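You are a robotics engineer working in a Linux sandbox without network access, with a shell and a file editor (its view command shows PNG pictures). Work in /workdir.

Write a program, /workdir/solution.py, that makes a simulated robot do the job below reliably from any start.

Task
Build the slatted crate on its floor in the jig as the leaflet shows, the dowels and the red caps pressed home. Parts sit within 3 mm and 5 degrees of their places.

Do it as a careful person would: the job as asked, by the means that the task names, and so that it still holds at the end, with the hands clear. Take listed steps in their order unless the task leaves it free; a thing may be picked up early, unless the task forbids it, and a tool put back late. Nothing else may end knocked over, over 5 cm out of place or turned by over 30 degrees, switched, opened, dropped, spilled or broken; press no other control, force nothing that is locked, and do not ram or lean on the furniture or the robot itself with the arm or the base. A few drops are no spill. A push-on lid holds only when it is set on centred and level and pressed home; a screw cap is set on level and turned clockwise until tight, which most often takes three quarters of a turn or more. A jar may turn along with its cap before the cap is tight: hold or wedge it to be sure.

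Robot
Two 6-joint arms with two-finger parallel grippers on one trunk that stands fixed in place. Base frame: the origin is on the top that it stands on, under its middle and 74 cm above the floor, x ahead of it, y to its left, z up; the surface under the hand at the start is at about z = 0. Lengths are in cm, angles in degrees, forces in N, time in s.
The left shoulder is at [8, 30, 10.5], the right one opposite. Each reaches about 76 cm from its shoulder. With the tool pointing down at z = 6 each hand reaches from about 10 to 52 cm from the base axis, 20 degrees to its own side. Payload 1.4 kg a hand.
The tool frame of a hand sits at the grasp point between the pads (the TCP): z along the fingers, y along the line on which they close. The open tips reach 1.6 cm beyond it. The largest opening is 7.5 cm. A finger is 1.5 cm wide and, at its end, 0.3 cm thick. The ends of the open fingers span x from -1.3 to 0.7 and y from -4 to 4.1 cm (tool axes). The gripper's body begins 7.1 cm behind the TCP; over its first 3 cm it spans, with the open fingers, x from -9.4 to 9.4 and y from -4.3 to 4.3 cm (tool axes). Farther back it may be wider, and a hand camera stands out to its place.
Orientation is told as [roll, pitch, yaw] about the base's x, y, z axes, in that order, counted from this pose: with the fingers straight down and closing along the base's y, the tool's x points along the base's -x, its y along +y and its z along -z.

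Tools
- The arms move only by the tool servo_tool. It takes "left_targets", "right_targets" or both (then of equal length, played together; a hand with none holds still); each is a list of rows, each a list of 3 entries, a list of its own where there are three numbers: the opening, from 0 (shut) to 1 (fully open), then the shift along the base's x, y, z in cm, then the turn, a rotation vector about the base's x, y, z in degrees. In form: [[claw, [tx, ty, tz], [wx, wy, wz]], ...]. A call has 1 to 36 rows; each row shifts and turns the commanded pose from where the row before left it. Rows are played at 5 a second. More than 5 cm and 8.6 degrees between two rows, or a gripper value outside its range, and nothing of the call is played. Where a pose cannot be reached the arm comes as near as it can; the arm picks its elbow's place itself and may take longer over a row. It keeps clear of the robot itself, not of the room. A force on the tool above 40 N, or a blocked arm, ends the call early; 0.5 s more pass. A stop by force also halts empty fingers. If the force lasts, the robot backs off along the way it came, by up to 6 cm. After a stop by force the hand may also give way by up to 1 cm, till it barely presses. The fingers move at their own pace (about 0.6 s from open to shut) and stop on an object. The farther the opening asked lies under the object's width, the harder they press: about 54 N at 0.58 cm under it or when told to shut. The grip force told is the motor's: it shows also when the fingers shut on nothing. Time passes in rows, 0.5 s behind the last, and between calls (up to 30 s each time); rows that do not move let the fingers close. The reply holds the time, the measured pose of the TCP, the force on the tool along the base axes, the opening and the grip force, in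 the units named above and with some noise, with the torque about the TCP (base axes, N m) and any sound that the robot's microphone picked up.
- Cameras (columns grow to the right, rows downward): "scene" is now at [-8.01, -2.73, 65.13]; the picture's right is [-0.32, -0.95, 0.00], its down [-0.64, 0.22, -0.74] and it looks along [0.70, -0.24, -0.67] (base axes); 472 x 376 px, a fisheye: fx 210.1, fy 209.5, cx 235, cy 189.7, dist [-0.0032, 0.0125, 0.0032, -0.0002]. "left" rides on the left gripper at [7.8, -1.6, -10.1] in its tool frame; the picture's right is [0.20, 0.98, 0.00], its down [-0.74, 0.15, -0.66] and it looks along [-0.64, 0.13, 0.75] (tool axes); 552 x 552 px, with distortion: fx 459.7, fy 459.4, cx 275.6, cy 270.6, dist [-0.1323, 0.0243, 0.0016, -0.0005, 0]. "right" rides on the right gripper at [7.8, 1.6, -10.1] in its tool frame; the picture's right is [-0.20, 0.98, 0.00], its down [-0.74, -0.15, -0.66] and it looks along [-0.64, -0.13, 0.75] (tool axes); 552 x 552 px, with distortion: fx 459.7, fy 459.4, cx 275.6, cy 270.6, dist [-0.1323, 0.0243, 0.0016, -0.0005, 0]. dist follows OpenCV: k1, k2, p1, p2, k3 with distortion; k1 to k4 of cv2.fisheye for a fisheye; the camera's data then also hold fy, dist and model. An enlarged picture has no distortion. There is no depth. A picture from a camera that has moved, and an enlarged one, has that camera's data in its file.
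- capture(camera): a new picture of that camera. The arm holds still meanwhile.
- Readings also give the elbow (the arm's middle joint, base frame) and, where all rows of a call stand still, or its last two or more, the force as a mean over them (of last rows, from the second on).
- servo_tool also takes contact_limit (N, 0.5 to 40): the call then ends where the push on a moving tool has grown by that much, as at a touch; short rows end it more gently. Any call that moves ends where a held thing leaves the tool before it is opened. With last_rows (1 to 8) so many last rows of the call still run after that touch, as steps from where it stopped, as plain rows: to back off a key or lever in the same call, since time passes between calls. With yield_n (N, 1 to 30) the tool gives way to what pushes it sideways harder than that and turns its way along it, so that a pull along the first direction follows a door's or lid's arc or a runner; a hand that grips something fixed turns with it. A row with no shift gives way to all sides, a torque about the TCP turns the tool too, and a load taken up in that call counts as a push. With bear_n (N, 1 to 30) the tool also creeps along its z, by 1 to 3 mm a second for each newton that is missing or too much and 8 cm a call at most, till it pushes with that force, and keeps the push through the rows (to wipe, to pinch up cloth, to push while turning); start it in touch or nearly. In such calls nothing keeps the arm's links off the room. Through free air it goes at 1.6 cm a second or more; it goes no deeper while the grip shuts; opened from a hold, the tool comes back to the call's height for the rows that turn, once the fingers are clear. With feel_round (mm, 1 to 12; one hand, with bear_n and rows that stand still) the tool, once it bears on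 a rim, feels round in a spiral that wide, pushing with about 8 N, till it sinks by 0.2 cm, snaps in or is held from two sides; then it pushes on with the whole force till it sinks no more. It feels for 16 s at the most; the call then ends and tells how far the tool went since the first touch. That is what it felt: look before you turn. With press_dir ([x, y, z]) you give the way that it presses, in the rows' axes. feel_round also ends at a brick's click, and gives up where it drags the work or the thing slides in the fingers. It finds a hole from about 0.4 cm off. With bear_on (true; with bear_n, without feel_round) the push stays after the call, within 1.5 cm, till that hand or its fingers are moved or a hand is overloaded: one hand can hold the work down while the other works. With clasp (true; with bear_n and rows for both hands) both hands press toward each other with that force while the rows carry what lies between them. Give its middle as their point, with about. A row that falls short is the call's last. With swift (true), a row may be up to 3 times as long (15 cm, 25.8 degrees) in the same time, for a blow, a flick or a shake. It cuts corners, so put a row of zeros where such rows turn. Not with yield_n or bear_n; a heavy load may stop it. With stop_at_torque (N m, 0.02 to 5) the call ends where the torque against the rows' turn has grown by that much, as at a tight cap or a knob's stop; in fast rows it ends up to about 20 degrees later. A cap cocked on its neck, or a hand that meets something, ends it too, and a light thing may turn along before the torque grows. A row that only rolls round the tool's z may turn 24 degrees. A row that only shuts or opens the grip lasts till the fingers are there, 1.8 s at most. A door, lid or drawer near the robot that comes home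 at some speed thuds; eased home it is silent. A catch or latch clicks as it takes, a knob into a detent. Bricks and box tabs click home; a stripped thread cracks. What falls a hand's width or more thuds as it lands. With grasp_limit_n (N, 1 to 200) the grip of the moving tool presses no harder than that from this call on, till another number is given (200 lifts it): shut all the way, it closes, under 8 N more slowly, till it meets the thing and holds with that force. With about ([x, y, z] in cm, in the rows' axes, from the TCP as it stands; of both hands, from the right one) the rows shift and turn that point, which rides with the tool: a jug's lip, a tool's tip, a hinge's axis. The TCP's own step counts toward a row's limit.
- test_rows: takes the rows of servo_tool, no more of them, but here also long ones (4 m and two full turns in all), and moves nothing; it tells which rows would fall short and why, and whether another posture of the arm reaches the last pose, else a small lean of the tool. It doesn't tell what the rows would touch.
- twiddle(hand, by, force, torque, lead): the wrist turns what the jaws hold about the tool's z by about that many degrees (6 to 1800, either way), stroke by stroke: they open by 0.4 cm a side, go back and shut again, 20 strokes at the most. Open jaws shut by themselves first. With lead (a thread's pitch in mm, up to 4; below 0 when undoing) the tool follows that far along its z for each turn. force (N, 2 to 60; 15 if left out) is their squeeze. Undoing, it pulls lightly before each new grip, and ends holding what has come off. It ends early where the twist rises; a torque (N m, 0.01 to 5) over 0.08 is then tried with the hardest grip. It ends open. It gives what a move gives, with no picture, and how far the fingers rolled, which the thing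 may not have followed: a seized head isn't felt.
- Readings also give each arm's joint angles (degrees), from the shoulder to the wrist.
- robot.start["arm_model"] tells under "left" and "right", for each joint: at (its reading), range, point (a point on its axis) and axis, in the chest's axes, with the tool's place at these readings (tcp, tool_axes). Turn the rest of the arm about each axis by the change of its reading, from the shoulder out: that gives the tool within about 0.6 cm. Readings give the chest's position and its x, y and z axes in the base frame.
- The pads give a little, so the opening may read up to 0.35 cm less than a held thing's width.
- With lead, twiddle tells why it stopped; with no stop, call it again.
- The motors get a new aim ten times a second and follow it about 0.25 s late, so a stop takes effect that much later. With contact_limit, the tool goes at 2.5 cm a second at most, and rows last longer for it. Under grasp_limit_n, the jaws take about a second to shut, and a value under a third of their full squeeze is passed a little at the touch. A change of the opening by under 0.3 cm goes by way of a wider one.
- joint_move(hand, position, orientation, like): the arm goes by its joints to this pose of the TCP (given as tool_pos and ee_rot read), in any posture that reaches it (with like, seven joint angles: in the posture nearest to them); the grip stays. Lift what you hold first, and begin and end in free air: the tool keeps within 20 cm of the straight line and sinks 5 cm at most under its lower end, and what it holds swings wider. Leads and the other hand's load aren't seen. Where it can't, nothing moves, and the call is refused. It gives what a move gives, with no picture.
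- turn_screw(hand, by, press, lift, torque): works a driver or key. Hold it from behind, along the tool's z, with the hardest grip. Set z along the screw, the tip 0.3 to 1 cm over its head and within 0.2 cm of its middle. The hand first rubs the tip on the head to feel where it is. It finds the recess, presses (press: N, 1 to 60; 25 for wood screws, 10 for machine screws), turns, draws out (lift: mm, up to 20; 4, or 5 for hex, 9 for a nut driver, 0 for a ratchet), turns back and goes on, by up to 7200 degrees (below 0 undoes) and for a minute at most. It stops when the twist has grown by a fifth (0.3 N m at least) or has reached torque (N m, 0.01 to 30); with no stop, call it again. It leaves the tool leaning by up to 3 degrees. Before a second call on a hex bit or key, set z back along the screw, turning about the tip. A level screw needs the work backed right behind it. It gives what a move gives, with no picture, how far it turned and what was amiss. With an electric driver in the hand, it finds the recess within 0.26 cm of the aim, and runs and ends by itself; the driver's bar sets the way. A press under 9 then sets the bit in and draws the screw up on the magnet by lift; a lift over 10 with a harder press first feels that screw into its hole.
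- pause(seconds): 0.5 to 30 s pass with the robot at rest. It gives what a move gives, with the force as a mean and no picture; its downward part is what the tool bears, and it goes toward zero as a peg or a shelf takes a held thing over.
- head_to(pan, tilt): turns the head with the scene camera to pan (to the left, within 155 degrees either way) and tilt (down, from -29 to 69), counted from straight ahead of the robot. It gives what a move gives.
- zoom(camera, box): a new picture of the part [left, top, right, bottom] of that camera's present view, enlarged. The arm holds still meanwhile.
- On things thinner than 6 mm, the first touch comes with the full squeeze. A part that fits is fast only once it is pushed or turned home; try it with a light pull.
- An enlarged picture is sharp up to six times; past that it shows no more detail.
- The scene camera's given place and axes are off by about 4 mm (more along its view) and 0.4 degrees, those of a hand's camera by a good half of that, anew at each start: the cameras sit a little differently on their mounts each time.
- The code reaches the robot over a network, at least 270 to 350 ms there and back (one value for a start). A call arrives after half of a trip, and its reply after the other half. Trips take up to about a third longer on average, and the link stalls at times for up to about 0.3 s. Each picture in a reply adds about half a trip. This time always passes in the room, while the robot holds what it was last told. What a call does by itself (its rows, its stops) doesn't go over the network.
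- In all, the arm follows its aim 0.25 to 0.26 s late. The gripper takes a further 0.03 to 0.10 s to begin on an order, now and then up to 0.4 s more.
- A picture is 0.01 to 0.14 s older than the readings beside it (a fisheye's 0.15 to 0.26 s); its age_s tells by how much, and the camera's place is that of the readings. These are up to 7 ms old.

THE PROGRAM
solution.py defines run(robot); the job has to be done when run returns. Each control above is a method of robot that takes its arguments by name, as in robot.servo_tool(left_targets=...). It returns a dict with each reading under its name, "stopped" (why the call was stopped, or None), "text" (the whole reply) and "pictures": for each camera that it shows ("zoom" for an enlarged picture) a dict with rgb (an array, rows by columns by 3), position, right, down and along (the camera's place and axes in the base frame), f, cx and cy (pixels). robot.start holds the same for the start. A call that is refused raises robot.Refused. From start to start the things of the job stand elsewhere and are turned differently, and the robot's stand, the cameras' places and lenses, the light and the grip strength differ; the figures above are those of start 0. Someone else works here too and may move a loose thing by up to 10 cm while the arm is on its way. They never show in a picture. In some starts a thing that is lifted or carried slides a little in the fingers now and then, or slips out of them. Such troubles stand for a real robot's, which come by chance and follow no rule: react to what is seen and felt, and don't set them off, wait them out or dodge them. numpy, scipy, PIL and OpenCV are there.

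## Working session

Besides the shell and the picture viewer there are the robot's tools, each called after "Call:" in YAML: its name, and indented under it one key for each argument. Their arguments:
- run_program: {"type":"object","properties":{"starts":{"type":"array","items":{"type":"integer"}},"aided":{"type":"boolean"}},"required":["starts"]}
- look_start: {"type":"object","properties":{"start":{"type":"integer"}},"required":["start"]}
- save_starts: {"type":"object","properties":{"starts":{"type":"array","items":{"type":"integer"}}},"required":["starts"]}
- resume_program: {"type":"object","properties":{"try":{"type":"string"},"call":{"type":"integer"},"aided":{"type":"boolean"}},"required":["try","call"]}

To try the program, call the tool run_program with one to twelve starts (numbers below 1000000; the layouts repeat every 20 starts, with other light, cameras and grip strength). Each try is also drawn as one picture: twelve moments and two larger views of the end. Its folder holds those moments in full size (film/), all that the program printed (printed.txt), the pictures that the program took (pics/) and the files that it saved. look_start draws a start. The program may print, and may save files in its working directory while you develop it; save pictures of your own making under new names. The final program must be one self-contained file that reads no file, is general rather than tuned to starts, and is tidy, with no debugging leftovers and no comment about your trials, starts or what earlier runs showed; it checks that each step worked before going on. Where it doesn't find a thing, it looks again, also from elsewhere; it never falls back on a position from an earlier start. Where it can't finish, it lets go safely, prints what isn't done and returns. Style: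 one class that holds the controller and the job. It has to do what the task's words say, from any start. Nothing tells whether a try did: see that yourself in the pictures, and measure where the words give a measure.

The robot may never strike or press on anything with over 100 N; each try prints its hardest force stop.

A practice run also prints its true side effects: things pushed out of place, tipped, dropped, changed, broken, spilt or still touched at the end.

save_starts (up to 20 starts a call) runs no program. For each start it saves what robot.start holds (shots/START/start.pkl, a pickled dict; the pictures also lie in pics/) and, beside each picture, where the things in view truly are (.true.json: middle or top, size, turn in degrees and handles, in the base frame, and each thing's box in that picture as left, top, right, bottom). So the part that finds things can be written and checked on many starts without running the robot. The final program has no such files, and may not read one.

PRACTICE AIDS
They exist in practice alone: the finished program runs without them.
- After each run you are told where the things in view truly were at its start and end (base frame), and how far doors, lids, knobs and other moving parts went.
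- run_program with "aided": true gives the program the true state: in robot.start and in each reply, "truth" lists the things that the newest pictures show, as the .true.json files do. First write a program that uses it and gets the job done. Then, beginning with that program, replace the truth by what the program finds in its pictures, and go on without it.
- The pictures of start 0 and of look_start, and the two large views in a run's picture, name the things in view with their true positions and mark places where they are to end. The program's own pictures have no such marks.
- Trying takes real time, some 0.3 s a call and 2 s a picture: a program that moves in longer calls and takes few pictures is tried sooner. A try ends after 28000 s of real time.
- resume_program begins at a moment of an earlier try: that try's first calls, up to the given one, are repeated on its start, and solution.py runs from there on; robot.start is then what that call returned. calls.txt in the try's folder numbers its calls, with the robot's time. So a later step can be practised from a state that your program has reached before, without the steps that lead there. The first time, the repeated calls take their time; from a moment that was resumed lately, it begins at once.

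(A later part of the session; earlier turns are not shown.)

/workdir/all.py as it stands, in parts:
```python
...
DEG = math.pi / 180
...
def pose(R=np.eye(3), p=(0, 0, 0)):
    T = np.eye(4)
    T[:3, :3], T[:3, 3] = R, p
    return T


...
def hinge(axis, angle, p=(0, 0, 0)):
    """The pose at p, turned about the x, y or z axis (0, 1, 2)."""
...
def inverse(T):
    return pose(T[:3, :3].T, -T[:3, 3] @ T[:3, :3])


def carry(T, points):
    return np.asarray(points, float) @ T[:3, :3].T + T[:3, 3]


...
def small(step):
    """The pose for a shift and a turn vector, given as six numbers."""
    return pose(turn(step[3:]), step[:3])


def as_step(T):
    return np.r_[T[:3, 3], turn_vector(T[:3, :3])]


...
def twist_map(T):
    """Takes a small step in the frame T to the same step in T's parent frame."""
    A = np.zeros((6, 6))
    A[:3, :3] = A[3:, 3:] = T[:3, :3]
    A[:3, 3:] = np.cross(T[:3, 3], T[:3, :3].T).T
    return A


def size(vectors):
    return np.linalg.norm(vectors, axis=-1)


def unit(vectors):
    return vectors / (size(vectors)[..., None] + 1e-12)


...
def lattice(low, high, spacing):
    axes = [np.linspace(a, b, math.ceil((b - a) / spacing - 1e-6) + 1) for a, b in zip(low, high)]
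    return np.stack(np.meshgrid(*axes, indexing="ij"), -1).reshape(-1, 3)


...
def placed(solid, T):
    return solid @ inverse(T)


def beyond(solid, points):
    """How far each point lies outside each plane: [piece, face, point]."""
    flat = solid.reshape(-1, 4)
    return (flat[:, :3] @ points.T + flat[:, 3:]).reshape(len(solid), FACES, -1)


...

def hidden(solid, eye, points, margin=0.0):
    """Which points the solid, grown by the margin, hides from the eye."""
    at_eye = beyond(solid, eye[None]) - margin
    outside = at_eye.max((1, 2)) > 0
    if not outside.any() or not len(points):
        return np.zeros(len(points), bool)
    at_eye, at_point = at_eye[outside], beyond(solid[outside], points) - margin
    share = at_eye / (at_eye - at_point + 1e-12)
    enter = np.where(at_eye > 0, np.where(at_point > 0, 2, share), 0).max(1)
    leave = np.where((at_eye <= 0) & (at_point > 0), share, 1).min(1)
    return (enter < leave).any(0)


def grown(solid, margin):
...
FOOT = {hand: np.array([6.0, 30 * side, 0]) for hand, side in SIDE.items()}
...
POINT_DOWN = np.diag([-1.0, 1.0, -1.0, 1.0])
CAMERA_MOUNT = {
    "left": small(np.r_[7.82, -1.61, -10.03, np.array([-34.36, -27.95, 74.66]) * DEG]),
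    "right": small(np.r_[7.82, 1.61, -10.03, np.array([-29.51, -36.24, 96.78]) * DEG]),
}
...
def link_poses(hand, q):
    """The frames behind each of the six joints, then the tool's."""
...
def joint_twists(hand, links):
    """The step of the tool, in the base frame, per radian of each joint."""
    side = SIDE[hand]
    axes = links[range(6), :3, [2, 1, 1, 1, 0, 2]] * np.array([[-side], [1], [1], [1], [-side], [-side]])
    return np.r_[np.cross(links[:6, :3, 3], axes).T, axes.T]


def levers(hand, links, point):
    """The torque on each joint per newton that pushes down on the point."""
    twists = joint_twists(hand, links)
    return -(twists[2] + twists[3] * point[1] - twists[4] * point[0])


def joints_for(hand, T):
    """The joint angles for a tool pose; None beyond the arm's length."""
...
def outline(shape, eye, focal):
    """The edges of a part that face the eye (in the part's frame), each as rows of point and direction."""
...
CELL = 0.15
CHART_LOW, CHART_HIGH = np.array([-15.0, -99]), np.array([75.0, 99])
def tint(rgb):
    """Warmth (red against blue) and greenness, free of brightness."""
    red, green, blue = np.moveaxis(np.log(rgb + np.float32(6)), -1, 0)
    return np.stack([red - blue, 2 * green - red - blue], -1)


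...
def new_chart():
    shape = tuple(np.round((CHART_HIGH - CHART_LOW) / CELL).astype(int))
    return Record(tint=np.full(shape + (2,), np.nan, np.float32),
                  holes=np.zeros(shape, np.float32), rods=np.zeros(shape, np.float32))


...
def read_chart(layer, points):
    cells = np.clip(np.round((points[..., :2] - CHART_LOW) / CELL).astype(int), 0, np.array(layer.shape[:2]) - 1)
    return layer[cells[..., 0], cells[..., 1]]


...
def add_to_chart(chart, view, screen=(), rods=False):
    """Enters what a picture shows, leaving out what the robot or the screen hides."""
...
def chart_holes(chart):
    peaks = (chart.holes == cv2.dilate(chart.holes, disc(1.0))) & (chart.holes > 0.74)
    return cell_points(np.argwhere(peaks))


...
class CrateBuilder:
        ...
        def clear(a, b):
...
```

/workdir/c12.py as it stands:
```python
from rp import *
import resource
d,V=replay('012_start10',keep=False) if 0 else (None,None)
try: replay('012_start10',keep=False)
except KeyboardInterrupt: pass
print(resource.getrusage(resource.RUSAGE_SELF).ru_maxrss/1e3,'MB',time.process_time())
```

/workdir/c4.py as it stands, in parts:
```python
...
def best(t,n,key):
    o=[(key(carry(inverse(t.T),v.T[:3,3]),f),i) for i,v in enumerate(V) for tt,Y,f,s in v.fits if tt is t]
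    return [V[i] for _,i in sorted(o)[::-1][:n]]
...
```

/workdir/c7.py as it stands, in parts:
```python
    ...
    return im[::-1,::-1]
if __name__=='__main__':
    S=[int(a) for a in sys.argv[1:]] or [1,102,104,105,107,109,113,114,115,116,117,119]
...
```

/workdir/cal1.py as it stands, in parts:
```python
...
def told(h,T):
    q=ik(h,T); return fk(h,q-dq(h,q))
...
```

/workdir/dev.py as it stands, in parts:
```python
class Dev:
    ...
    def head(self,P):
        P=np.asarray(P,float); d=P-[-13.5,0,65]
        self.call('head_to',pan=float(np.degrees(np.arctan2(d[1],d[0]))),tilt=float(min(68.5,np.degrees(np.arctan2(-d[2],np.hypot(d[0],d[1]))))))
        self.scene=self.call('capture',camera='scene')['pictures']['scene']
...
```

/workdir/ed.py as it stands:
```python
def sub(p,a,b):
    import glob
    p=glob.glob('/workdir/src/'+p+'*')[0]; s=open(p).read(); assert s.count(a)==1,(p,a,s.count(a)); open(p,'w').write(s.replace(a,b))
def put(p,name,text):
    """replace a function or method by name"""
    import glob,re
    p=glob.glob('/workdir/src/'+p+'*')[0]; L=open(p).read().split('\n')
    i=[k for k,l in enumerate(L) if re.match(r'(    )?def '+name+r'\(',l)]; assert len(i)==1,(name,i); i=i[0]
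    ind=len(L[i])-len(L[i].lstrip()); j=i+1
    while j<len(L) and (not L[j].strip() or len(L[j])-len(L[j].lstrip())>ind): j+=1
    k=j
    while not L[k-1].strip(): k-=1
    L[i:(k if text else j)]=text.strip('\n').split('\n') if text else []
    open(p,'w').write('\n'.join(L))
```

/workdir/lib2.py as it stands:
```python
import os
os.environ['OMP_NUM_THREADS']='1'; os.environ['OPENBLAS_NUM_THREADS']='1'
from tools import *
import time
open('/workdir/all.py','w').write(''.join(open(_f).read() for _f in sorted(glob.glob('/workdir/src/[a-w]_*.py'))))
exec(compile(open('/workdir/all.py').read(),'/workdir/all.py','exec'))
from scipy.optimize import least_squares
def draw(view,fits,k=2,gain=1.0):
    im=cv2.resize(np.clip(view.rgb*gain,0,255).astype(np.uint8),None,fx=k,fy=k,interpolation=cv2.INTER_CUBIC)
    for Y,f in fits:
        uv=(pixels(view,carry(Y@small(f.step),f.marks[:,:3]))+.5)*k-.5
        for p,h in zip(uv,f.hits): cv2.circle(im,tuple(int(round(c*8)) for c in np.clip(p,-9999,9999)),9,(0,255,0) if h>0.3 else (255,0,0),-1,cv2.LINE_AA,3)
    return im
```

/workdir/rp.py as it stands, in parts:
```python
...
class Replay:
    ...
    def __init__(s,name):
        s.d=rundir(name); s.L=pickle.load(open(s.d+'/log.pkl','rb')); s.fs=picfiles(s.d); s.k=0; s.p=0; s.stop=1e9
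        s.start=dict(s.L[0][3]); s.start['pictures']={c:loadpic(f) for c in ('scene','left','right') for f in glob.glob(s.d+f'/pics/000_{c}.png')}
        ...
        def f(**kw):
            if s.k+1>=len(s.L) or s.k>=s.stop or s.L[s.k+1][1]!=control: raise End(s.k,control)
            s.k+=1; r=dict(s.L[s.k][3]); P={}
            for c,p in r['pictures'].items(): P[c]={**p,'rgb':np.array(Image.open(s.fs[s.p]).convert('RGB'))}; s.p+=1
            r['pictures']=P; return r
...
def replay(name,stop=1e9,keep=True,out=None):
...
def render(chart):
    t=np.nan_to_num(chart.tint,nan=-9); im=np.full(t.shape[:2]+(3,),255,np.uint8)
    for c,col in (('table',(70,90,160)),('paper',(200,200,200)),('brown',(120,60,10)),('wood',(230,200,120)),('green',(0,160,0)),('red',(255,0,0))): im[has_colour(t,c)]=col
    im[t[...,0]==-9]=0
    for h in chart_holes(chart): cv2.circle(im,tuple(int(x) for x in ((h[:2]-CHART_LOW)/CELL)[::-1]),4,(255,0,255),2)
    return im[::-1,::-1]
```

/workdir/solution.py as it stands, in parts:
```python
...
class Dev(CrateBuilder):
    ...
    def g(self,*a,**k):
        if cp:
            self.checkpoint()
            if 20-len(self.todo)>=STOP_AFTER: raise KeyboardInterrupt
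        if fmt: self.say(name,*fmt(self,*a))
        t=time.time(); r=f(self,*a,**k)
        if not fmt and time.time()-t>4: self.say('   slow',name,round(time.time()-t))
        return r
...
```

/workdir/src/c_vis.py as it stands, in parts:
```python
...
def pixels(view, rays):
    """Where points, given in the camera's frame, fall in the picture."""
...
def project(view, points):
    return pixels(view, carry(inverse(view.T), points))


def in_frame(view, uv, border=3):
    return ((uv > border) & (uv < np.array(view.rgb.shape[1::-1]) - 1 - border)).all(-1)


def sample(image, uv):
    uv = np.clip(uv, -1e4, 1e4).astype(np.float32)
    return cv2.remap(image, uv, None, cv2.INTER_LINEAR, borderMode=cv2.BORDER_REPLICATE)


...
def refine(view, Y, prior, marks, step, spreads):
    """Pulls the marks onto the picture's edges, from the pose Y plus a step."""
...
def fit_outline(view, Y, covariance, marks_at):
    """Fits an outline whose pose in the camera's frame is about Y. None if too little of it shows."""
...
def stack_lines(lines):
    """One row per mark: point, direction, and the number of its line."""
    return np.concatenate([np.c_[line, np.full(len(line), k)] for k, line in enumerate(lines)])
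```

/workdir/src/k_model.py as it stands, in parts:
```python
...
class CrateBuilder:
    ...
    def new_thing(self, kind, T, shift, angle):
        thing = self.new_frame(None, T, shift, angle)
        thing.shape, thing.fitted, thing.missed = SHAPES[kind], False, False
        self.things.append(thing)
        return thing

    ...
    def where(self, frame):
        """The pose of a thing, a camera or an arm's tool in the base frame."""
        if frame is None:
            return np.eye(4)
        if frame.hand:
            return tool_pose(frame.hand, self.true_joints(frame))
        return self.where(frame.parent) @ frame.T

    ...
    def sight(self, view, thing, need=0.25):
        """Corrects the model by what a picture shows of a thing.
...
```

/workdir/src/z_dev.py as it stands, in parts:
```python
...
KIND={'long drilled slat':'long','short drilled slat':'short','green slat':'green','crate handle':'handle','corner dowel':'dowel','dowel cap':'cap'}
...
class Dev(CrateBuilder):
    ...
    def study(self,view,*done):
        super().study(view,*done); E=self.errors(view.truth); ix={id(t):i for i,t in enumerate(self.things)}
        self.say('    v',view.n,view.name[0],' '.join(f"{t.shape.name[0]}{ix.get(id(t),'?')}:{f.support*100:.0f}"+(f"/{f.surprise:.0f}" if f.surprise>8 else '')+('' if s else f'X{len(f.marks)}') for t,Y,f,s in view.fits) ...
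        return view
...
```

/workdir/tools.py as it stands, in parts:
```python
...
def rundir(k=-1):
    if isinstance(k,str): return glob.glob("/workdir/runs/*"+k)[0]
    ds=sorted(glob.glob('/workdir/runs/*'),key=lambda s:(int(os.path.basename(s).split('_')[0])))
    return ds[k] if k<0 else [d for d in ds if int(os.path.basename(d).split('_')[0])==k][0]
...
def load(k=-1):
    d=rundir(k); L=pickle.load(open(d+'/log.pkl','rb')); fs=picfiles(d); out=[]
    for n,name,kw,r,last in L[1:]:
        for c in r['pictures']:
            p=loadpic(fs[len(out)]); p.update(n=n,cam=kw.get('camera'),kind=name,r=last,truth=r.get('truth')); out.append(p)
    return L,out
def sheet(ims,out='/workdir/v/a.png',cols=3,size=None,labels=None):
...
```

```bash
cd /workdir; python - <<'E'
from ed import *
put('a_','hidden','''
def hidden(solid, eye, points, margin=0.0):
    """Which points the solid, grown by the margin, hides from the eye."""
    if len(points) > 1000:
        return np.concatenate([hidden(solid, eye, some, margin) for some in np.array_split(points, len(points) // 500)])
    at_eye, at_point = beyond(solid, eye[None]) - margin, beyond(solid, points) - margin
    between = (at_eye.max((1, 2)) > 0) & ~((at_eye > 0) & (at_point > 0)).any(1).all(1)
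    at_eye, at_point = at_eye[between], at_point[between]
    share = at_eye / (at_eye - at_point + 1e-12)
    enter = np.where(at_eye > 0, np.where(at_point > 0, 2, share), 0).max(1)
    leave = np.where((at_eye <= 0) & (at_point > 0), share, 1).min(1)
    return (enter < leave).any(0)
''')
E
python c12.py
cat > c13.py <<'E'
from rp import *
def alltruth(name):
    L=pickle.load(open(rundir(name)+'/log.pkl','rb')); th={}
    for e in L:
        for t in e[3].get('truth') or []:
            if t['name'] in KIND: th[(KIND[t['name']],tuple(np.round(t['centre'][:2])))]=t
    return [(k[0],t) for k,t in th.items()]
if __name__=='__main__':
  for name in sys.argv[1:]:
    d,V=replay(name); T=alltruth(name); used=set(); E=[]
    for t in d.things[1:]:
        c=[(size(t.T[:2,3]-x['centre'][:2]),i) for i,(k,x) in enumerate(T) if k==t.shape.name]
        if c and min(c)[0]<1.6: used.add(min(c)[1]); E.append(min(c)[0])
        else: print('   FALSE',t.shape.name,t.T[:2,3])
    for i,(k,x) in enumerate(T):
        if i not in used: print('   MISS',k,x['centre'],x['yaw'])
    S={}
    for t in d.things[1:]:
        if not t.shape.reach: continue
        k=min(T,key=lambda e:size(t.T[:2,3]-e[1]['centre'][:2]))[0]; k='wood' if k in('long','short') else k
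        for v in V[2:]:
            if v.camera.table is None: continue
            p=carry(t.T,lattice((-5,-.3,.8),(5,.3,.8),.6)); uv=project(v,p)
            if in_frame(v,uv).all() and not hidden(v.screen,v.T[:3,3],p).any():
                rgb=np.median(sample(v.rgb,uv[None])[0],0); S.setdefault((v.name[0],k),[]).append(np.r_[tint(rgb)-v.camera.table,np.log(rgb[1]/np.median(v.rgb[:300,:,1]))])
    print(name,len(T),'err',round(np.mean(E),2),round(max(E),2))
    for k in ('wood','handle','green'): print('     ',k,*[f"{c}{np.median(S[c,k],0)}" for c in 'slr' if (c,k) in S])
E
python c13.py 011_start0 011_start1 011_start2 012_start3 012_start104 012_start105 012_start6 012_start107 > o1.txt & python c13.py  012_start8 012_start109 012_start10 012_start11 012_start12 012_start113 012_start115 > o2.txt; wait; cat o1.txt o2.txt | grep -v '^end'
```

```text
end End(81, 'servo_tool')
213.792 MB 8.973906124
011_start0 20 err 0.31 0.56
      wood s[0.64 0.14 0.47] l[0.61 0.17 0.5 ] r[0.4  0.16 0.45]
      handle s[ 1.18  0.1  -0.52] l[ 0.91  0.01 -0.52] r[ 1.06  0.07 -0.31]
      green s[ 0.23  0.79 -0.01] r[0.2  0.72 0.06]
011_start1 20 err 0.12 0.33
      wood s[0.61 0.16 0.47] l[0.57 0.16 0.54] r[0.42 0.15 0.41]
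      handle s[ 1.16  0.08 -0.85] l[ 0.92 -0.   -0.97]
      green s[0.24 0.81 0.02] l[0.2  0.8  0.09] r[0.21 0.73 0.01]
011_start2 20 err 0.46 0.82
      wood s[0.62 0.15 0.54] l[0.56 0.15 0.64] r[0.6  0.15 0.58]
      handle s[ 1.16  0.11 -0.53] l[ 0.95  0.09 -0.43] r[ 1.17  0.09 -0.52]
      green s[ 0.22  0.81 -0.  ] l[0.21 0.81 0.15] r[0.21 0.77 0.11]
   FALSE cap [  4.68 -17.96]
   FALSE cap [51.27 -3.74]
   MISS handle [35.3, -46.5, 2.3] -179.0
012_start3 18 err 0.57 0.97
      wood s[0.62 0.15 0.51] l[0.61 0.15 0.5 ] r[0.38 0.13 0.46]
      handle s[ 1.16  0.1  -0.76] l[ 1.11  0.07 -0.57] r[ 1.01  0.08 -0.41]
      green s[0.23 0.8  0.02] l[ 0.22  0.8  -0.26] r[0.22 0.68 0.07]
   FALSE cap [15.55 27.25]
   FALSE cap [27.92  1.57]
   FALSE cap [16.22 34.23]
012_start104 17 err 0.27 0.48
      wood s[0.53 0.16 0.48] l[0.47 0.14 0.55] r[0.2  0.05 0.43]
      handle s[ 1.08  0.08 -0.31] l[ 1.22  0.11 -0.42] r[ 0.98  0.06 -0.29]
      green s[ 0.23  0.81 -0.23] l[0.21 0.77 0.11] r[0.2  0.65 0.25]
   FALSE dowel [ 36.99 -61.67]
   FALSE dowel [ 32.23 -61.5 ]
   FALSE short [ 15.13 -23.7 ]
   MISS short [9.6, -43.8, 0.8] -27.0
   MISS handle [15.3, -23.5, 2.3] -102.0
   MISS dowel [33.8, -61.0, 6.8] -90.0
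   MISS dowel [38.8, -61.0, 6.8] -90.0
012_start105 20 err 0.46 1.21
      wood s[0.6  0.15 0.59] l[0.39 0.16 0.56] r[0.6  0.15 0.61]
      handle s[ 1.11  0.1  -0.56] l[ 0.8  -0.03 -0.42] r[ 1.08  0.08 -0.49]
      green s[0.23 0.81 0.06] l[0.18 0.81 0.12] r[0.23 0.79 0.11]Traceback (most recent call last):
  File "/workdir/c13.py", line 10, in <module>
    d,V=replay(name); T=alltruth(name); used=set(); E=[]
        ~~~~~~^^^^^^
  File "/workdir/rp.py", line 23, in replay
    r=Replay(name); r.stop=stop; d=Dev(r,out or io.StringIO()); d.checkpoint=lambda:None; V=[]; ad=d.adopt
  File "/workdir/rp.py", line 8, in __init__
    s.d=rundir(name); s.L=pickle.load(open(s.d+'/log.pkl','rb')); s.fs=picfiles(s.d); s.k=0; s.p=0; s.stop=1e9
                                      ~~~~^^^^^^^^^^^^^^^^^^^^^
FileNotFoundError: [Errno 2] No such file or directory: '/workdir/runs/012_start8/log.pkl'
Traceback (most recent call last):
  File "/workdir/c13.py", line 10, in <module>
    d,V=replay(name); T=alltruth(name); used=set(); E=[]
        ~~~~~~^^^^^^
  File "/workdir/rp.py", line 23, in replay
    r=Replay(name); r.stop=stop; d=Dev(r,out or io.StringIO()); d.checkpoint=lambda:None; V=[]; ad=d.adopt
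  File "/workdir/rp.py", line 8, in __init__
    s.d=rundir(name); s.L=pickle.load(open(s.d+'/log.pkl','rb')); s.fs=picfiles(s.d); s.k=0; s.p=0; s.stop=1e9
                                      ~~~~^^^^^^^^^^^^^^^^^^^^^
FileNotFoundError: [Errno 2] No such file or directory: '/workdir/runs/012_start6/log.pkl'
```

```bash
cd /workdir; sed -i "s/        else: print('   FALSE',t.shape.name/        elif t.shape.name!='cap' or len(T)==20: print('   FALSE',t.shape.name/; s/for k in ('wood','handle','green'): print/for k in ('wood','handle')[:2*('-q' not in sys.argv)]: print/; s/for name in sys.argv\[1:\]:/for name in [a for a in sys.argv[1:] if a!='-q']:/" c13.py; python c13.py  012_start107 012_start10 012_start11 > o1.txt & python c13.py  012_start12 012_start113 012_start115 > o2.txt; wait; cat o1.txt o2.txt | grep -v '^end'
```

```text
   MISS long [8.3, 49.0, 0.8] 106.0
012_start107 19 err 0.33 0.49
      wood s[0.62 0.14 0.45] l[0.54 0.12 0.58] r[0.44 0.13 0.53]
      handle s[ 1.14  0.08 -0.27] l[ 0.84 -0.02 -0.53] r[ 1.12  0.12 -0.17]
012_start10 18 err 0.47 0.72
      wood s[0.63 0.14 0.57] l[ 0.16  0.03 -0.12] r[0.51 0.16 0.55]
      handle s[ 1.16  0.1  -0.67] l[ 0.36 -0.07  0.22] r[ 1.11  0.07 -0.59]
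   MISS handle [61.5, -5.0, 2.3] 10.0
012_start11 18 err 0.39 0.94
      wood s[0.54 0.16 0.53] l[0.47 0.15 0.58] r[0.3  0.11 0.34]
      handle s[ 1.14  0.06 -0.59] l[ 1.07  0.06 -0.56] r[ 1.03  0.09 -0.31]
   MISS long [9.7, 9.6, 0.8] -1.0
012_start12 19 err 0.32 0.9
      wood s[0.64 0.16 0.51] l[0.57 0.15 0.58] r[0.38 0.17 0.57]
      handle s[ 1.14  0.1  -0.76] l[ 1.12  0.08 -0.67] r[ 0.93  0.02 -0.55]
   MISS handle [37.4, -14.9, 2.3] 5.0
   MISS handle [51.9, -5.9, 2.3] 167.0
012_start113 19 err 0.72 1.0
      wood s[0.52 0.16 0.36] l[0.52 0.16 0.56] r[ 0.11 -0.01  0.44]
      handle
   MISS short [5.2, -43.6, 0.8] 159.0
012_start115 20 err 0.58 1.48
      wood s[0.43 0.18 0.34] l[0.28 0.14 0.51] r[0.22 0.14 0.42]
      handle s[ 1.11  0.09 -0.53] l[ 0.75 -0.04 -0.52] r[ 1.1   0.1  -0.22]
```

```bash
cd /workdir; cat > c14.py <<'E'
from rp import *
ims=[];lab=[]
for name,p in (('012_start3',(35.3,-46.5)),('012_start107',(8.3,49)),('012_start11',(61.5,-5)),('012_start12',(9.7,9.6)),('012_start113',(44,-10)),('012_start115',(5.2,-43.6))):
    d,V=replay(name); ch=new_chart()
    for v in V[2:]: add_to_chart(ch,v)
    im=render(ch)[::-1,::-1]; c=((np.array(p)-CHART_LOW)/CELL).astype(int)
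    ims.append(im[max(c[0]-100,0):c[0]+100,c[1]-100:c[1]+100][::-1,::-1]); lab.append(name)
    P=np.r_[p,1.6]+lattice((-6,-6,0),(6,6,0),3)
    sc=sorted(V[2:],key=lambda v:-(in_frame(v,project(v,P))&~hidden(v.screen,v.T[:3,3],P)).mean()*unit(v.T[:3,3]-P[12])[2]**.3)
    for v in sc[:2]: ims.append(v.rgb); lab.append(v.n)
    H=chart_holes(ch); H=H[size(H[:,:2]-p)<14]; print(name,np.c_[H[:,:2],read_chart(ch.holes,H)].round(2).tolist())
sheet(ims,cols=6,size=260,labels=lab)
E
python c14.py | grep -v ^end
```

```text
012_start3 [[26.85, -45.9, 0.76], [27.3, -48.45, 0.92], [33.75, -33.75, 0.91], [35.25, -45.15, 0.78], [39.15, -48.45, 0.79], [39.3, -44.55, 0.78]]
012_start107 [[2.7, 58.8, 0.91], [5.55, 58.5, 0.83], [11.1, 40.35, 0.91]]
012_start11 [[49.35, -11.55, 0.91], [54.0, -10.95, 0.78], [54.45, -8.55, 0.8], [55.65, -5.85, 0.92], [59.55, -16.05, 0.79], [61.5, -12.3, 0.86], [67.5, -3.9, 0.86]]
012_start12 [[19.65, 9.6, 0.93]]
012_start113 [[31.5, -15.3, 0.91], [36.3, 0.0, 0.91], [38.4, -12.9, 0.76], [43.5, -13.95, 0.92], [46.2, -4.05, 0.89], [46.35, 1.5, 0.9], [47.4, 0.75, 0.88]]
012_start115 [[-0.3, -41.4, 0.92], [1.05, -40.8, 0.92], [10.95, -45.6, 0.9]]
```

View /workdir/v/a.png

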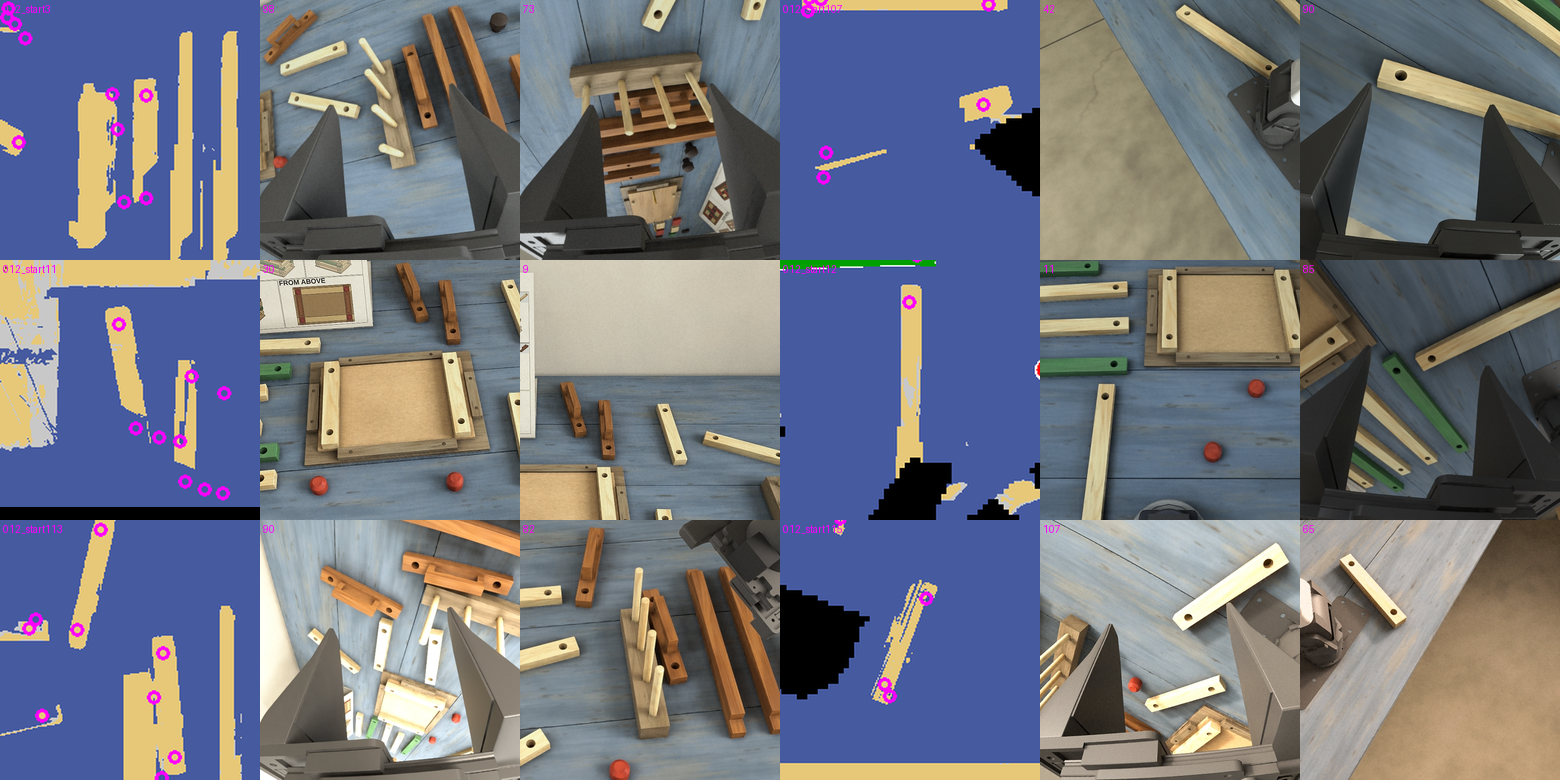

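```bash
cd /workdir; cat > c15.py <<'E'
from rp import *
for name in sys.argv[1:]:
    d,V=replay(name); print(name)
    for h in 'lr':
        print('  ',h,' | '.join(' '.join(f"{f.support*100:.0f}"+(f"/{f.surprise:.0f}" if f.surprise>8 else '')+('' if s else 'X') for t,Y,f,s in v.fits[:4]) for v in [v for v in V[2:] if v.name[0]==h][:9]))
    for a in d.arms.values(): print('    ',(d.state[a.at]/DEG)[:6],as_step(inverse(CAMERA_MOUNT[a.hand])@a.camera.T)*[10,10,10,57,57,57])
    print('    ',as_step(d.head.camera.T)*[10,10,10,57,57,57])
E
python c15.py 012_start10 012_start107 012_start11 012_start113 012_start3| grep -v ^end
```

```text
012_start10
   l 47 16X 18X 4X | 12X 15X 15X 12X | 24X 25X 26X 36X |  | 29X | 
   r 76 70 79 78 | 83 76 83 79 | 80/18 72 72 70 | 83/11 81 60 82 | 78 74 85 83 | 14X 28/9X 73/19 | 86/15 68 55 62
     [ 0.68  0.77  1.13  1.05 -1.37 -2.94] [ 1.43 -0.25  2.39  0.14  0.22  0.01]
     [-0.19 -0.36  0.38  0.45  0.25 -0.89] [-0.13  0.58  0.69  0.22 -0.08  0.04]
     [-1.68  5.03  3.48 -0.06  0.33  0.12]
012_start107
   l 84 90 93 83 | 51/12 13X 19X 11X | 84/18 79 83 54 | 20X 43/20X 33/8X 39/14X | 72/22 74 68 80 | 11X 14X 29/11X 28X | 44/15 14X 27/11X 26X |  | 82/9 79 82 55
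   r 61 56/13 78 50 | 80/21 36X 74 14X | 70/25 70 50 56 |  |  |  | 45/15 16X 41/15 68 | 27/12X 39/10 | 28X 30/9X 16X 64
     [-0.91  1.85 -0.85  1.91 -0.88 -0.55] [-0.31  0.22  2.86 -0.15 -0.29  0.06]
     [-1.55  1.5  -0.58  2.86 -0.93 -2.36] [ 1.15  0.76  1.31 -0.11 -0.03 -0.08]
     [ 3.25  0.92 -0.61  0.55  0.47  0.96]
012_start11
   l 75 81 83 84 | 81 84 68 | 72/13 83 78 76 | 89 84 80 78 | 79 84 85 | 86/12 83 69 75 | 79 90 84 | 74 82 80 77 | 73 80 78 79
   r 64/12 45/9 56 72 | 13X 23X 47/10 16X | 17X 69/20 65 67 | 40X | 45X 19/9X | 27X | 33X 50/9 58/8 57/10 | 17X 9X 70/17 59/9 | 17X 17X 42
     [ 0.64 -0.52  0.02  0.14  1.27 -4.81] [ 0.57 -0.46 -4.75  0.44 -0.16  0.34]
     [-0.71  3.7  -1.81  2.74  0.62 -2.06] [ 0.29  0.36  5.92  0.38 -0.15  0.01]
     [-2.71  5.45  5.34  0.02 -0.11 -0.15]
012_start113
   l 83 84 76 89 | 81/10 80 | 86/14 82 81 86 | 80/30X 39/10X 83/27 74 | 81 77 80 81 | 38/14X 27X 41/13X 39/10X | 69/16 60 20X | 81/10 84 82 | 83 78 88 82
   r 79 76 76 65 | 73 57 75 62 | 67 64 49 70 |  |  |  | 55 74 68 64 | 50 70 70 76 | 72/10 18X 72/14 73
     [-1.45  0.67 -0.18  1.93 -0.85 -1.15] [ 1.17 -0.82 -0.68  0.16 -0.    0.05]
     [ 1.47 -1.06 -0.32 -1.13  0.06 -0.94] [ 1.1  -0.96 -1.5   0.15 -0.41  0.09]
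     [-1.01  3.9   0.32 -0.28 -0.16 -0.56]
012_start3
   l 77/9 76 67 78 | 79 79/11 77 61 | 63/11 76/10 77/10 79 | 88/20 81 83 74/11 | 83 78 81 80 | 51/18 15X 7X 18X | 93 79 82 79
   r 73/10 70 65 73 | 73/12 80 69 35X | 68/20 64 63 70 | 30X 42/9X | 79/13 64 |  | 66/12 62 57 55 | 77/20 75 62/14 82 | 80/29
     [ 1.95 -1.77  0.43 -2.14  0.55 -0.97] [0.19 0.31 1.29 0.09 0.04 0.34]
     [-1.99  0.78 -0.07  1.7  -1.99 -5.9 ] [-0.32  1.19  0.14  0.2  -0.05 -0.06]
     [ 2.87  1.84  1.28 -0.21  0.25  0.12]
```

```bash
cd /workdir; cat > c16.py <<'E'
from c13 import *
def joint_marks(b,v):
    def marks_at(Y):
        eye=inverse(Y)[:3,3]; lines=[]
        for t in b.things:
            if t.shape.name=='dowel': continue
            T=t.T
            for l in outline(t.shape,carry(inverse(T),eye),v.focal[0]): lines.append(np.c_[carry(T,l[:,:3]),l[:,3:]@T[:3,:3].T])
        m=stack_lines(lines); r=carry(Y,m[:,:3]); m=m[in_frame(v,pixels(v,r))&(r[:,2]>5)&(size(r)<65)]
        return m[~hidden(v.scr,np.zeros(3),carry(Y,m[:,:3]))]
    return marks_at
for name in sys.argv[1:]:
    ad=Dev.adopt
    def adopt(s,p,c):
        v=ad(s,p,c); v.q=getattr(c.parent,'q',None); v.sense=getattr(c.parent,'sense',None); v.scr=placed(v.screen,inverse(v.T)); return v
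    Dev.adopt=adopt; d,V=replay(name); Dev.adopt=ad; T=alltruth(name)
    b=CrateBuilder(d.robot); b.floor=b.new_thing('floor',d.floor.T,(.6,.6,.02),(.002,.002,.02))
    for k,x in T:
        if k!='dowel': b.new_thing(k,hinge(2,x['yaw']*DEG,x['centre'][:2]+[0 if k=='cap' else .8]),(.03,.03,.005),(.001,.001,.005))
    for v in V:
        if v.name=='scene':
            v.camera=b.head.camera
            for t in b.things[1:]+b.things[:1]: b.sight(v,t,.55)
    out=[]
    for v in V[2:]:
        if v.name=='scene': continue
        ma=joint_marks(b,v); best=None; rng=np.random.default_rng(1)
        for k in range(14):
            C=v.T if k==0 else v.told@small(rng.normal(0,1,6)*[.6,.6,.6,.03,.03,.04]*(k>1)); Y=inverse(C); A=twist_map(C)*[.6,.6,.6,.015,.015,.02]
            f=fit_outline(v,Y,A@A.T,ma)
            if f is None: continue
            if best is None or f.support>best[0].support: best=(f,Y@small(f.step))
            if best[0].support>.6: break
        if best is None: continue
        for _ in range(2):
            Y=best[1]; C=inverse(Y); A=twist_map(C)*[3,3,3,.1,.1,.1]; m=ma(Y)
            if len(m)>12: f=refine(v,Y,np.linalg.inv(A@A.T),m,np.zeros(6),[3,2,1.3,1.3]); best=(f,Y@small(f.step))
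        C=inverse(best[1]); R=f.rows@twist_map(C) if f else None
        if f and f.support>.5: out.append(dict(name=name,hand=v.name,n=v.n,q=v.q,sense=v.sense,C=C,info=R.T@R,support=f.support,marks=len(f.marks),est=v.T))
        v.cache.clear()
    print(name,len(out),sum(v.name!='scene' for v in V[2:]),as_step(b.head.camera.T)*[10,10,10,57,57,57],as_step(d.head.camera.T)*[10,10,10,57,57,57],b.floor.T[:3,3]); pickle.dump(out,open(f'v/gt_{name}.pkl','wb'))
E
python c16.py 011_start0 011_start1 011_start2 012_start3 012_start104 012_start105  > o1.txt & python c16.py  012_start107 012_start10 012_start11 012_start12 012_start113 012_start115 > o2.txt; wait; cat o1.txt o2.txt | grep -v '^end'
```

```text
011_start0 12 13 [-1.06  5.48 -3.99 -0.2   0.12 -0.13] [-0.51  5.56 -3.9  -0.21  0.25  0.06] [ 35.25 -10.04   2.81]
011_start1 11 13 [-0.58 -2.15 -2.64 -0.58  0.29  0.28] [-0.52 -3.48 -2.94 -0.64  0.32  0.33] [35.3  10.02  2.81]
011_start2 13 16 [-1.88  4.71 -2.57  0.01  0.21 -0.13] [-0.96  4.53 -2.99  0.02  0.39  0.15] [ 35.3  -20.01   2.8 ]
012_start3 18 18 [ 2.09  2.34  1.54 -0.2  -0.08 -0.3 ] [ 2.87  1.84  1.28 -0.21  0.25  0.12] [35.31  0.    2.79]
012_start104 13 15 [-3.94  1.11  0.12 -0.16  0.41  0.12] [-3.29 -0.11 -0.3  -0.22  0.59  0.39] [30.27 25.01  2.81]
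012_start105 12 15 [-3.71  1.3  -1.94  0.06  0.37 -0.05] [-3.24  1.15 -2.11  0.06  0.58  0.23] [ 35.27 -19.99   2.79]
012_start107 21 25 [ 2.87 -0.91 -1.4   0.48  0.28  0.7 ] [ 3.25  0.92 -0.61  0.55  0.47  0.96] [35.23 19.99  2.83]
012_start10 10 13 [-2.45  4.69  3.24 -0.06  0.13 -0.17] [-1.68  5.03  3.48 -0.06  0.33  0.12] [ 35.26 -20.03   2.8 ]
012_start11 25 26 [-1.99  4.93  5.36 -0.02  0.04  0.08] [-2.71  5.45  5.34  0.02 -0.11 -0.15] [35.29  0.01  2.81]
012_start12 23 25 [ 2.32 -1.06 -1.73  0.01 -0.11 -0.06] [ 2.19 -2.17 -1.95 -0.04 -0.23 -0.22] [35.26 -9.99  2.82]
012_start113 23 26 [ 0.75  4.87  0.65 -0.25  0.16 -0.05] [-1.01  3.9   0.32 -0.28 -0.16 -0.56] [35.29 30.02  2.79]
012_start115 21 26 [ 3.6  -2.46 -3.55  0.33 -0.04  0.29] [ 2.84 -3.22 -3.99  0.3  -0.24  0.01] [ 35.32 -20.04   2.76]
```

```bash
cd /workdir; cat > c17.py <<'E'
from lib2 import *
from scipy.optimize import minimize
from scipy.linalg import block_diag,cho_factor,cho_solve
G={}
for f in glob.glob('v/gt_*.pkl'):
    for o in pickle.load(open(f,'rb')):
        if o['support']>.55 and o['marks']>60: G.setdefault((o['name'],o['hand']),[]).append(o)
def feats(o):
    h=o['hand']; q=o['q']; L=link_poses(h,q); C0=L[6]@CAMERA_MOUNT[h]; A=twist_map(inverse(C0)); J=A@joint_twists(h,L)
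    w=levers(h,L,carry(L[6],(-4,0,-10))); wc=levers(h,L,carry(L[6],(-3,0,-10))); F={}
    for j in range(6):
        c=J[:,j:j+1]*DEG; F[f'off{j+1}']=c; F[f'hys{j+1}']=c*o['sense'][j]
        F[f'sin{j+1}']=c*[np.sin(q[j]),np.cos(q[j])]; F[f'2sin{j+1}']=c*[np.sin(2*q[j]),np.cos(2*q[j])]
        if j: F[f'sag{j+1}']=c*wc[j]/10; F[f'sgn{j+1}']=c*np.tanh(wc[j]/(.5 if j<5 else .05))
    F['mountp']=np.eye(6)[:,:3]*.1; F['mountr']=np.eye(6)[:,3:]*DEG
    B=A@twist_map(pose(p=FOOT[h])); F['basep']=B[:,:3]*.1; F['baser']=B[:,3:5]*DEG
    F['linkp']=np.hstack([(A@twist_map(T))[:,:3]*.1 for T in L[:5]]); F['linkr']=np.hstack([(A@twist_map(T))[:,3:]*DEG for T in L[:5]])
    return as_step(inverse(C0)@o['C']),F,J*DEG
D=[]
for k,O in G.items():
    X=[feats(o) for o in O]; y=np.concatenate([x[0] for x in X]); F={n:np.vstack([x[1][n] for x in X]) for n in X[0][1]}; K={n:f@f.T for n,f in F.items()}
    for j in range(6): K[f'wob{j+1}']=block_diag(*[np.outer(x[2][:,j],x[2][:,j]) for x in X])
    K['meas']=block_diag(*[np.linalg.inv(o['info']) for o in O]); K['np']=np.diag(np.tile([.01]*3+[0]*3,len(O))); K['nr']=np.diag(np.tile([0]*3+[DEG**2]*3,len(O)))
    D.append((k,O,y,K,F))
def fit(names):
    def f(x):
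        s=np.exp(2*x); L=0; g=np.zeros(len(x))
        for k,O,y,K,F in D:
            S=sum(a*K[n] for a,n in zip(s,names)); Si=np.linalg.inv(S); al=Si@y; L+=.5*y@al+.5*np.linalg.slogdet(S)[1]; M=Si-np.outer(al,al)
            g+=[a*(M*K[n]).sum() for a,n in zip(s,names)]
        return L,g
    r=minimize(f,np.full(len(names),-1.),jac=True,method='L-BFGS-B',bounds=[(-6,3)]*len(names))
    print(round(r.fun,1),{n:round(float(np.exp(x)),2) for n,x in sorted(zip(names,r.x)) if x>-4}); return dict(zip(names,np.exp(r.x)))
if __name__=='__main__':
    N=list(D[0][3]); sel=lambda *p:[n for n in N if n.startswith(p)]
    base=('off','hys','sag','mount','wob','meas','n')
    for extra in [(),('sin',),('2sin',),('sgn',),('base',),('link',),('sin','2sin','sgn','base','link')]: print(extra,end=' '); fit(sel(*base,*extra))
E
python c17.py
```

```text
() -2613.2 {'hys1': 0.08, 'meas': 2.14, 'mountp': 1.87, 'mountr': 0.25, 'np': 3.74, 'nr': 0.12, 'off1': 0.69, 'off2': 1.36, 'off3': 0.02, 'off4': 1.54, 'off5': 1.37, 'off6': 2.39, 'sag2': 0.24, 'sag3': 0.23, 'sag4': 0.23, 'sag5': 0.85, 'sag6': 0.74, 'wob3': 0.2, 'wob5': 0.47, 'wob6': 0.1}
('sin',) -2623.5 {'hys1': 0.11, 'meas': 2.05, 'mountp': 1.9, 'mountr': 0.24, 'np': 3.8, 'nr': 0.1, 'off1': 0.67, 'off2': 1.18, 'off4': 1.43, 'off5': 1.37, 'off6': 2.39, 'sag3': 0.21, 'sag5': 0.86, 'sag6': 2.06, 'sin1': 0.16, 'sin2': 0.67, 'sin3': 0.34, 'sin4': 0.65, 'sin6': 0.05, 'wob4': 0.19, 'wob5': 0.48}
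('2sin',) -2618.3 {'2sin1': 0.09, '2sin2': 0.33, '2sin3': 0.2, '2sin4': 0.26, 'hys1': 0.1, 'meas': 2.08, 'mountp': 1.89, 'mountr': 0.25, 'np': 3.79, 'nr': 0.11, 'off1': 0.7, 'off2': 1.28, 'off3': 0.02, 'off4': 1.53, 'off5': 1.37, 'off6': 2.39, 'sag2': 0.11, 'sag3': 0.22, 'sag5': 0.87, 'sag6': 2.02, 'wob4': 0.19, 'wob5': 0.48}
('sgn',) -2612.8 {'hys1': 0.08, 'meas': 2.14, 'mountp': 1.87, 'mountr': 0.24, 'np': 3.74, 'nr': 0.15, 'off1': 0.69, 'off2': 0.96, 'off4': 1.54, 'off5': 1.37, 'off6': 2.38, 'sag2': 0.24, 'sag3': 0.23, 'sag4': 0.22, 'sag5': 0.87, 'sag6': 1.0, 'sgn2': 0.96, 'wob3': 0.19, 'wob5': 0.46}
('base',) -3896.9 {'basep': 6.67, 'baser': 0.77, 'hys1': 0.15, 'hys2': 0.02, 'hys4': 0.02, 'hys5': 0.09, 'hys6': 0.03, 'meas': 1.05, 'mountp': 1.82, 'mountr': 0.16, 'np': 0.17, 'nr': 0.02, 'off1': 0.35, 'off2': 0.34, 'off3': 0.46, 'off4': 2.39, 'off5': 1.24, 'off6': 2.43, 'sag2': 0.12, 'sag4': 0.33, 'sag5': 0.65, 'sag6': 1.19, 'wob1': 0.08, 'wob2': 0.02, 'wob5': 0.03, 'wob6': 0.02}
('link',) -2651.0 {'hys1': 0.1, 'linkp': 1.42, 'linkr': 0.23, 'meas': 2.07, 'mountp': 1.9, 'mountr': 0.22, 'np': 3.46, 'off1': 0.39, 'off2': 0.96, 'off4': 1.58, 'off5': 1.16, 'off6': 2.42, 'sag2': 0.21, 'sag4': 0.4, 'sag5': 0.68, 'wob3': 0.22, 'wob5': 0.49, 'wob6': 0.12}
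('sin', '2sin', 'sgn', 'base', 'link') -3911.9 {'2sin5': 0.16, 'basep': 6.67, 'baser': 0.77, 'hys1': 0.16, 'hys2': 0.02, 'hys5': 0.08, 'hys6': 0.04, 'linkp': 0.14, 'linkr': 0.06, 'meas': 1.02, 'mountp': 1.84, 'mountr': 0.16, 'np': 0.17, 'off1': 0.32, 'off2': 0.21, 'off3': 0.33, 'off4': 2.4, 'off5': 1.21, 'off6': 2.44, 'sag2': 0.12, 'sag4': 0.31, 'sag5': 0.49, 'sag6': 0.88, 'sgn2': 0.21, 'sgn3': 0.33, 'sgn4': 0.05, 'sin1': 0.05, 'sin3': 0.06, 'wob1': 0.07, 'wob2': 0.03, 'wob4': 0.02, 'wob5': 0.02, 'wob6': 0.02}
```

```bash
cd /workdir; cat > c18.py <<'E'
from c17 import *
N=list(D[0][3]); s=fit([n for n in N if n.startswith(('off','hys','sag','mount','wob','meas','n','base'))])
for k,O,y,K,F in sorted(D,key=lambda e:e[0]):
    al=np.linalg.solve(sum(s[n]**2*K[n] for n in s),y); g=lambda n:s[n]**2*F[n].T@al
    st=pickle.load(open(rundir(k[0])+'/log.pkl','rb'))[0][3]; h=k[1]
    R=Rotation.from_euler("xyz", st[h + "_ee_rot"], degrees=True).as_matrix(); q=joints_for(h,pose(R,st[h+'_tool_pos'])@POINT_DOWN)/DEG
    print(k[0][4:],h[0],len(O),g('basep').round(0),g('baser').round(1),np.r_[[g(f'off{j}')[0] for j in range(1,7)]].round(1),'hys',g('hys1'),g('hys5'),'sag',np.r_[g('sag2'),g('sag4'),g('sag5')],abs(q-np.delete(st[h+'_joint angles'],2)).max().round(1),st['chest position'])
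print(st['arm_model']['left'])
E
python c18.py
```

```text
-3896.9 {'basep': 6.67, 'baser': 0.77, 'hys1': 0.15, 'hys2': 0.02, 'hys4': 0.02, 'hys5': 0.09, 'hys6': 0.03, 'meas': 1.05, 'mountp': 1.82, 'mountr': 0.16, 'np': 0.17, 'nr': 0.02, 'off1': 0.35, 'off2': 0.34, 'off3': 0.46, 'off4': 2.39, 'off5': 1.24, 'off6': 2.43, 'sag2': 0.12, 'sag4': 0.33, 'sag5': 0.65, 'sag6': 1.19, 'wob1': 0.08, 'wob2': 0.02, 'wob5': 0.03, 'wob6': 0.02}
start0 l 4 [-11.  -1.   1.] [-0.2 -1.5] [ 0.   0.6  0.2 -3.4  0.6  1.5] hys [-0.12] [0.02] sag [ 0.15 -0.1   0.22] 0.1 [0.01, -0.02, 10.5]
start0 r 6 [ 4.  0. -1.] [ 0.1 -0.5] [ 0.5  0.  -0.1  0.9  1.6  1.2] hys [-0.16] [-0.08] sag [0.06 0.02 0.05] 0.1 [0.01, -0.02, 10.5]
start1 l 6 [ 1.  0. -2.] [-0.  -1.3] [-0.2  0.3  0.1 -0.5 -0.2  2.4] hys [-0.15] [-0.08] sag [0.13 0.19 0.37] 0.1 [-0.0, 0.01, 10.49]
start1 r 5 [ 1.  3. -0.] [ 0.1 -1.1] [-0.   0.   0.1  0.1  0.8 -2.9] hys [-0.12] [-0.11] sag [ 0.13 -0.07  0.75] 0.0 [-0.0, 0.01, 10.49]
start2 l 5 [ 4. -4. -3.] [ 0. -1.] [ 0.6  0.   0.2  0.3  2.4 -0.1] hys [-0.15] [-0.04] sag [0.12 0.17 0.75] 0.1 [-0.01, -0.0, 10.5]
start2 r 8 [11.  4. -4.] [ 0.  -1.3] [ 0.2  0.2  0.3  1.7  1.4 -2.9] hys [-0.17] [-0.08] sag [0.13 0.22 0.52] 0.1 [-0.01, -0.0, 10.5]
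start10 l 3 [-5.  0. -1.] [ 0.3 -1.1] [-0.   0.4  0.2 -1.6  0.4  0.3] hys [-0.01] [-0.] sag [0.08 0.06 0.03] 0.1 [0.0, -0.02, 10.5]
start10 r 6 [ 9.  0. -4.] [-0.  -1.3] [ 0.1  0.3  0.1  1.4 -0.1 -0.7] hys [-0.17] [-0.06] sag [0.08 0.23 0.36] 0.1 [0.0, -0.02, 10.5]
start104 l 7 [-6.  4. -1.] [ 0.1 -0.9] [-0.2 -0.  -0.  -1.9 -1.4  1.8] hys [-0.17] [-0.15] sag [0.12 0.11 0.37] 0.1 [0.0, 0.01, 10.5]
start104 r 5 [ 3.  4. -3.] [-0.  -1.4] [ 0.3  0.2  0.1  0.4  1.5 -5.2] hys [-0.14] [-0.05] sag [0.13 0.13 0.44] 0.0 [0.0, 0.01, 10.5]
start105 l 5 [-1.  3. -1.] [ 0.2 -1. ] [ 0.2  0.3  0.5 -1.4  0.4  2.7] hys [-0.16] [-0.07] sag [0.03 0.37 0.37] 0.1 [0.01, 0.01, 10.51]
start105 r 7 [21. -0. -3.] [-0.2 -0.9] [ 0.1  0.2  0.4  4.4 -0.1 -0.5] hys [-0.14] [-0.06] sag [0.03 0.45 0.59] 0.1 [0.01, 0.01, 10.51]
start107 l 13 [16.  3. -3.] [ 0.1 -1.4] [-0.4  0.4  0.5  2.9 -1.7  0.3] hys [-0.16] [-0.1] sag [0.1  0.48 0.83] 0.1 [0.01, 0.01, 10.5]
start107 r 8 [16. -1. -3.] [-0.1 -0.7] [-0.4 -0.2  0.1  3.6 -1.3 -1.4] hys [-0.1] [0.01] sag [0.13 0.36 0.38] 0.1 [0.01, 0.01, 10.5]
start11 l 10 [ 3. -6. -1.] [-0.1 -0.7] [ 0.2  0.1 -0.1  0.8  1.1 -5.9] hys [-0.08] [-0.1] sag [0.1  0.34 0.75] 0.1 [-0.01, 0.01, 10.5]
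start11 r 12 [23.  3. -5.] [ 0.5 -1.7] [ 0.   0.5  0.9  4.2  0.7 -1.2] hys [-0.12] [-0.1] sag [0.16 0.11 0.39] 0.1 [-0.01, 0.01, 10.5]
start113 l 12 [12.  0. -3.] [-0.  -1.2] [-0.3  0.4  0.1  2.2 -0.9 -0.7] hys [-0.12] [-0.08] sag [0.12 0.45 0.81] 0.1 [-0.01, -0.0, 10.5]
start113 r 11 [-6.  0. -0.] [-0.  -0.6] [ 0.  -0.1 -0.1 -1.4 -0.1 -1.2] hys [-0.19] [-0.05] sag [0.09 0.27 0.87] 0.0 [-0.01, -0.0, 10.5]
start115 l 7 [ 8.  4. -3.] [ 0.3 -0.7] [-0.6  0.   0.3  1.6 -2.5  0.8] hys [-0.07] [-0.09] sag [0.05 0.39 0.3 ] 0.1 [0.01, 0.0, 10.49]
start115 r 14 [-11.  -1.   2.] [-0.1 -1.3] [ 0.   0.6  0.6 -3.6 -0.3 -0.1] hys [-0.16] [-0.02] sag [0.11 0.38 0.41] 0.1 [0.01, 0.0, 10.49]
start12 l 10 [-3. -0. -1.] [-0. -1.] [ 0.1  0.3  0.1 -1.1  0.3  0.1] hys [-0.13] [-0.04] sag [0.1  0.28 0.78] 0.1 [0.01, -0.01, 10.49]
start12 r 11 [-12.   1.   2.] [ 0.1 -0.5] [-0.1 -0.   0.2 -3.3 -0.1 -1.9] hys [-0.13] [-0.1] sag [0.08 0.38 0.6 ] 0.1 [0.01, -0.01, 10.49]
start3 l 7 [-10.  -2.  -1.] [-0.2 -0.4] [ 0.1 -0.2 -0.  -2.5  0.2 -2.6] hys [-0.16] [-0.13] sag [0.12 0.05 0.55] 0.0 [-0.02, 0.01, 10.51]
start3 r 11 [16.  2. -7.] [-0.2 -0.9] [-1.  -0.1  0.4  3.2 -2.7 -5. ] hys [-0.1] [-0.05] sag [0.11 0.18 0.25] 0.1 [-0.02, 0.01, 10.51]
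{'at': [0.3, 24.87, 0.0, 73.0, 81.72, 89.6, 0.75], 'range': [[-148.0, 173.0], [-88.0, 118.0], [0.0, 0.0], [2.0, 175.0], [-88.0, 88.0], [2.0, 178.0], [-118.0, 118.0]], 'point': [[6.0, 30.0, -4.09], [8.0, 29.99, 0.0], [8.0, 29.99, 0.0], [19.1, 29.93, 23.96], [44.19, 29.8, 26.55], [48.2, 29.78, 19.18], [44.27, 29.77, 15.62]], 'axis': [[0.0, 0.0, -1.0], [0.0053, 1.0, 0.0], [0.0, 0.0, 0.0], [0.0053, 1.0, 0.0], [0.0053, 1.0, 0.0], [1.0, -0.0053, 0.0073], [-0.0072, 0.007, 1.0]], 'slides': [False, False, False, False, False, False, False], 'tcp': [39.97, 29.65, 2.49], 'tool_axes': [[-0.9999, -0.0079, -0.0072], [-0.0078, 0.9999, -0.0071], [0.0072, -0.007, -1.0]]}
```

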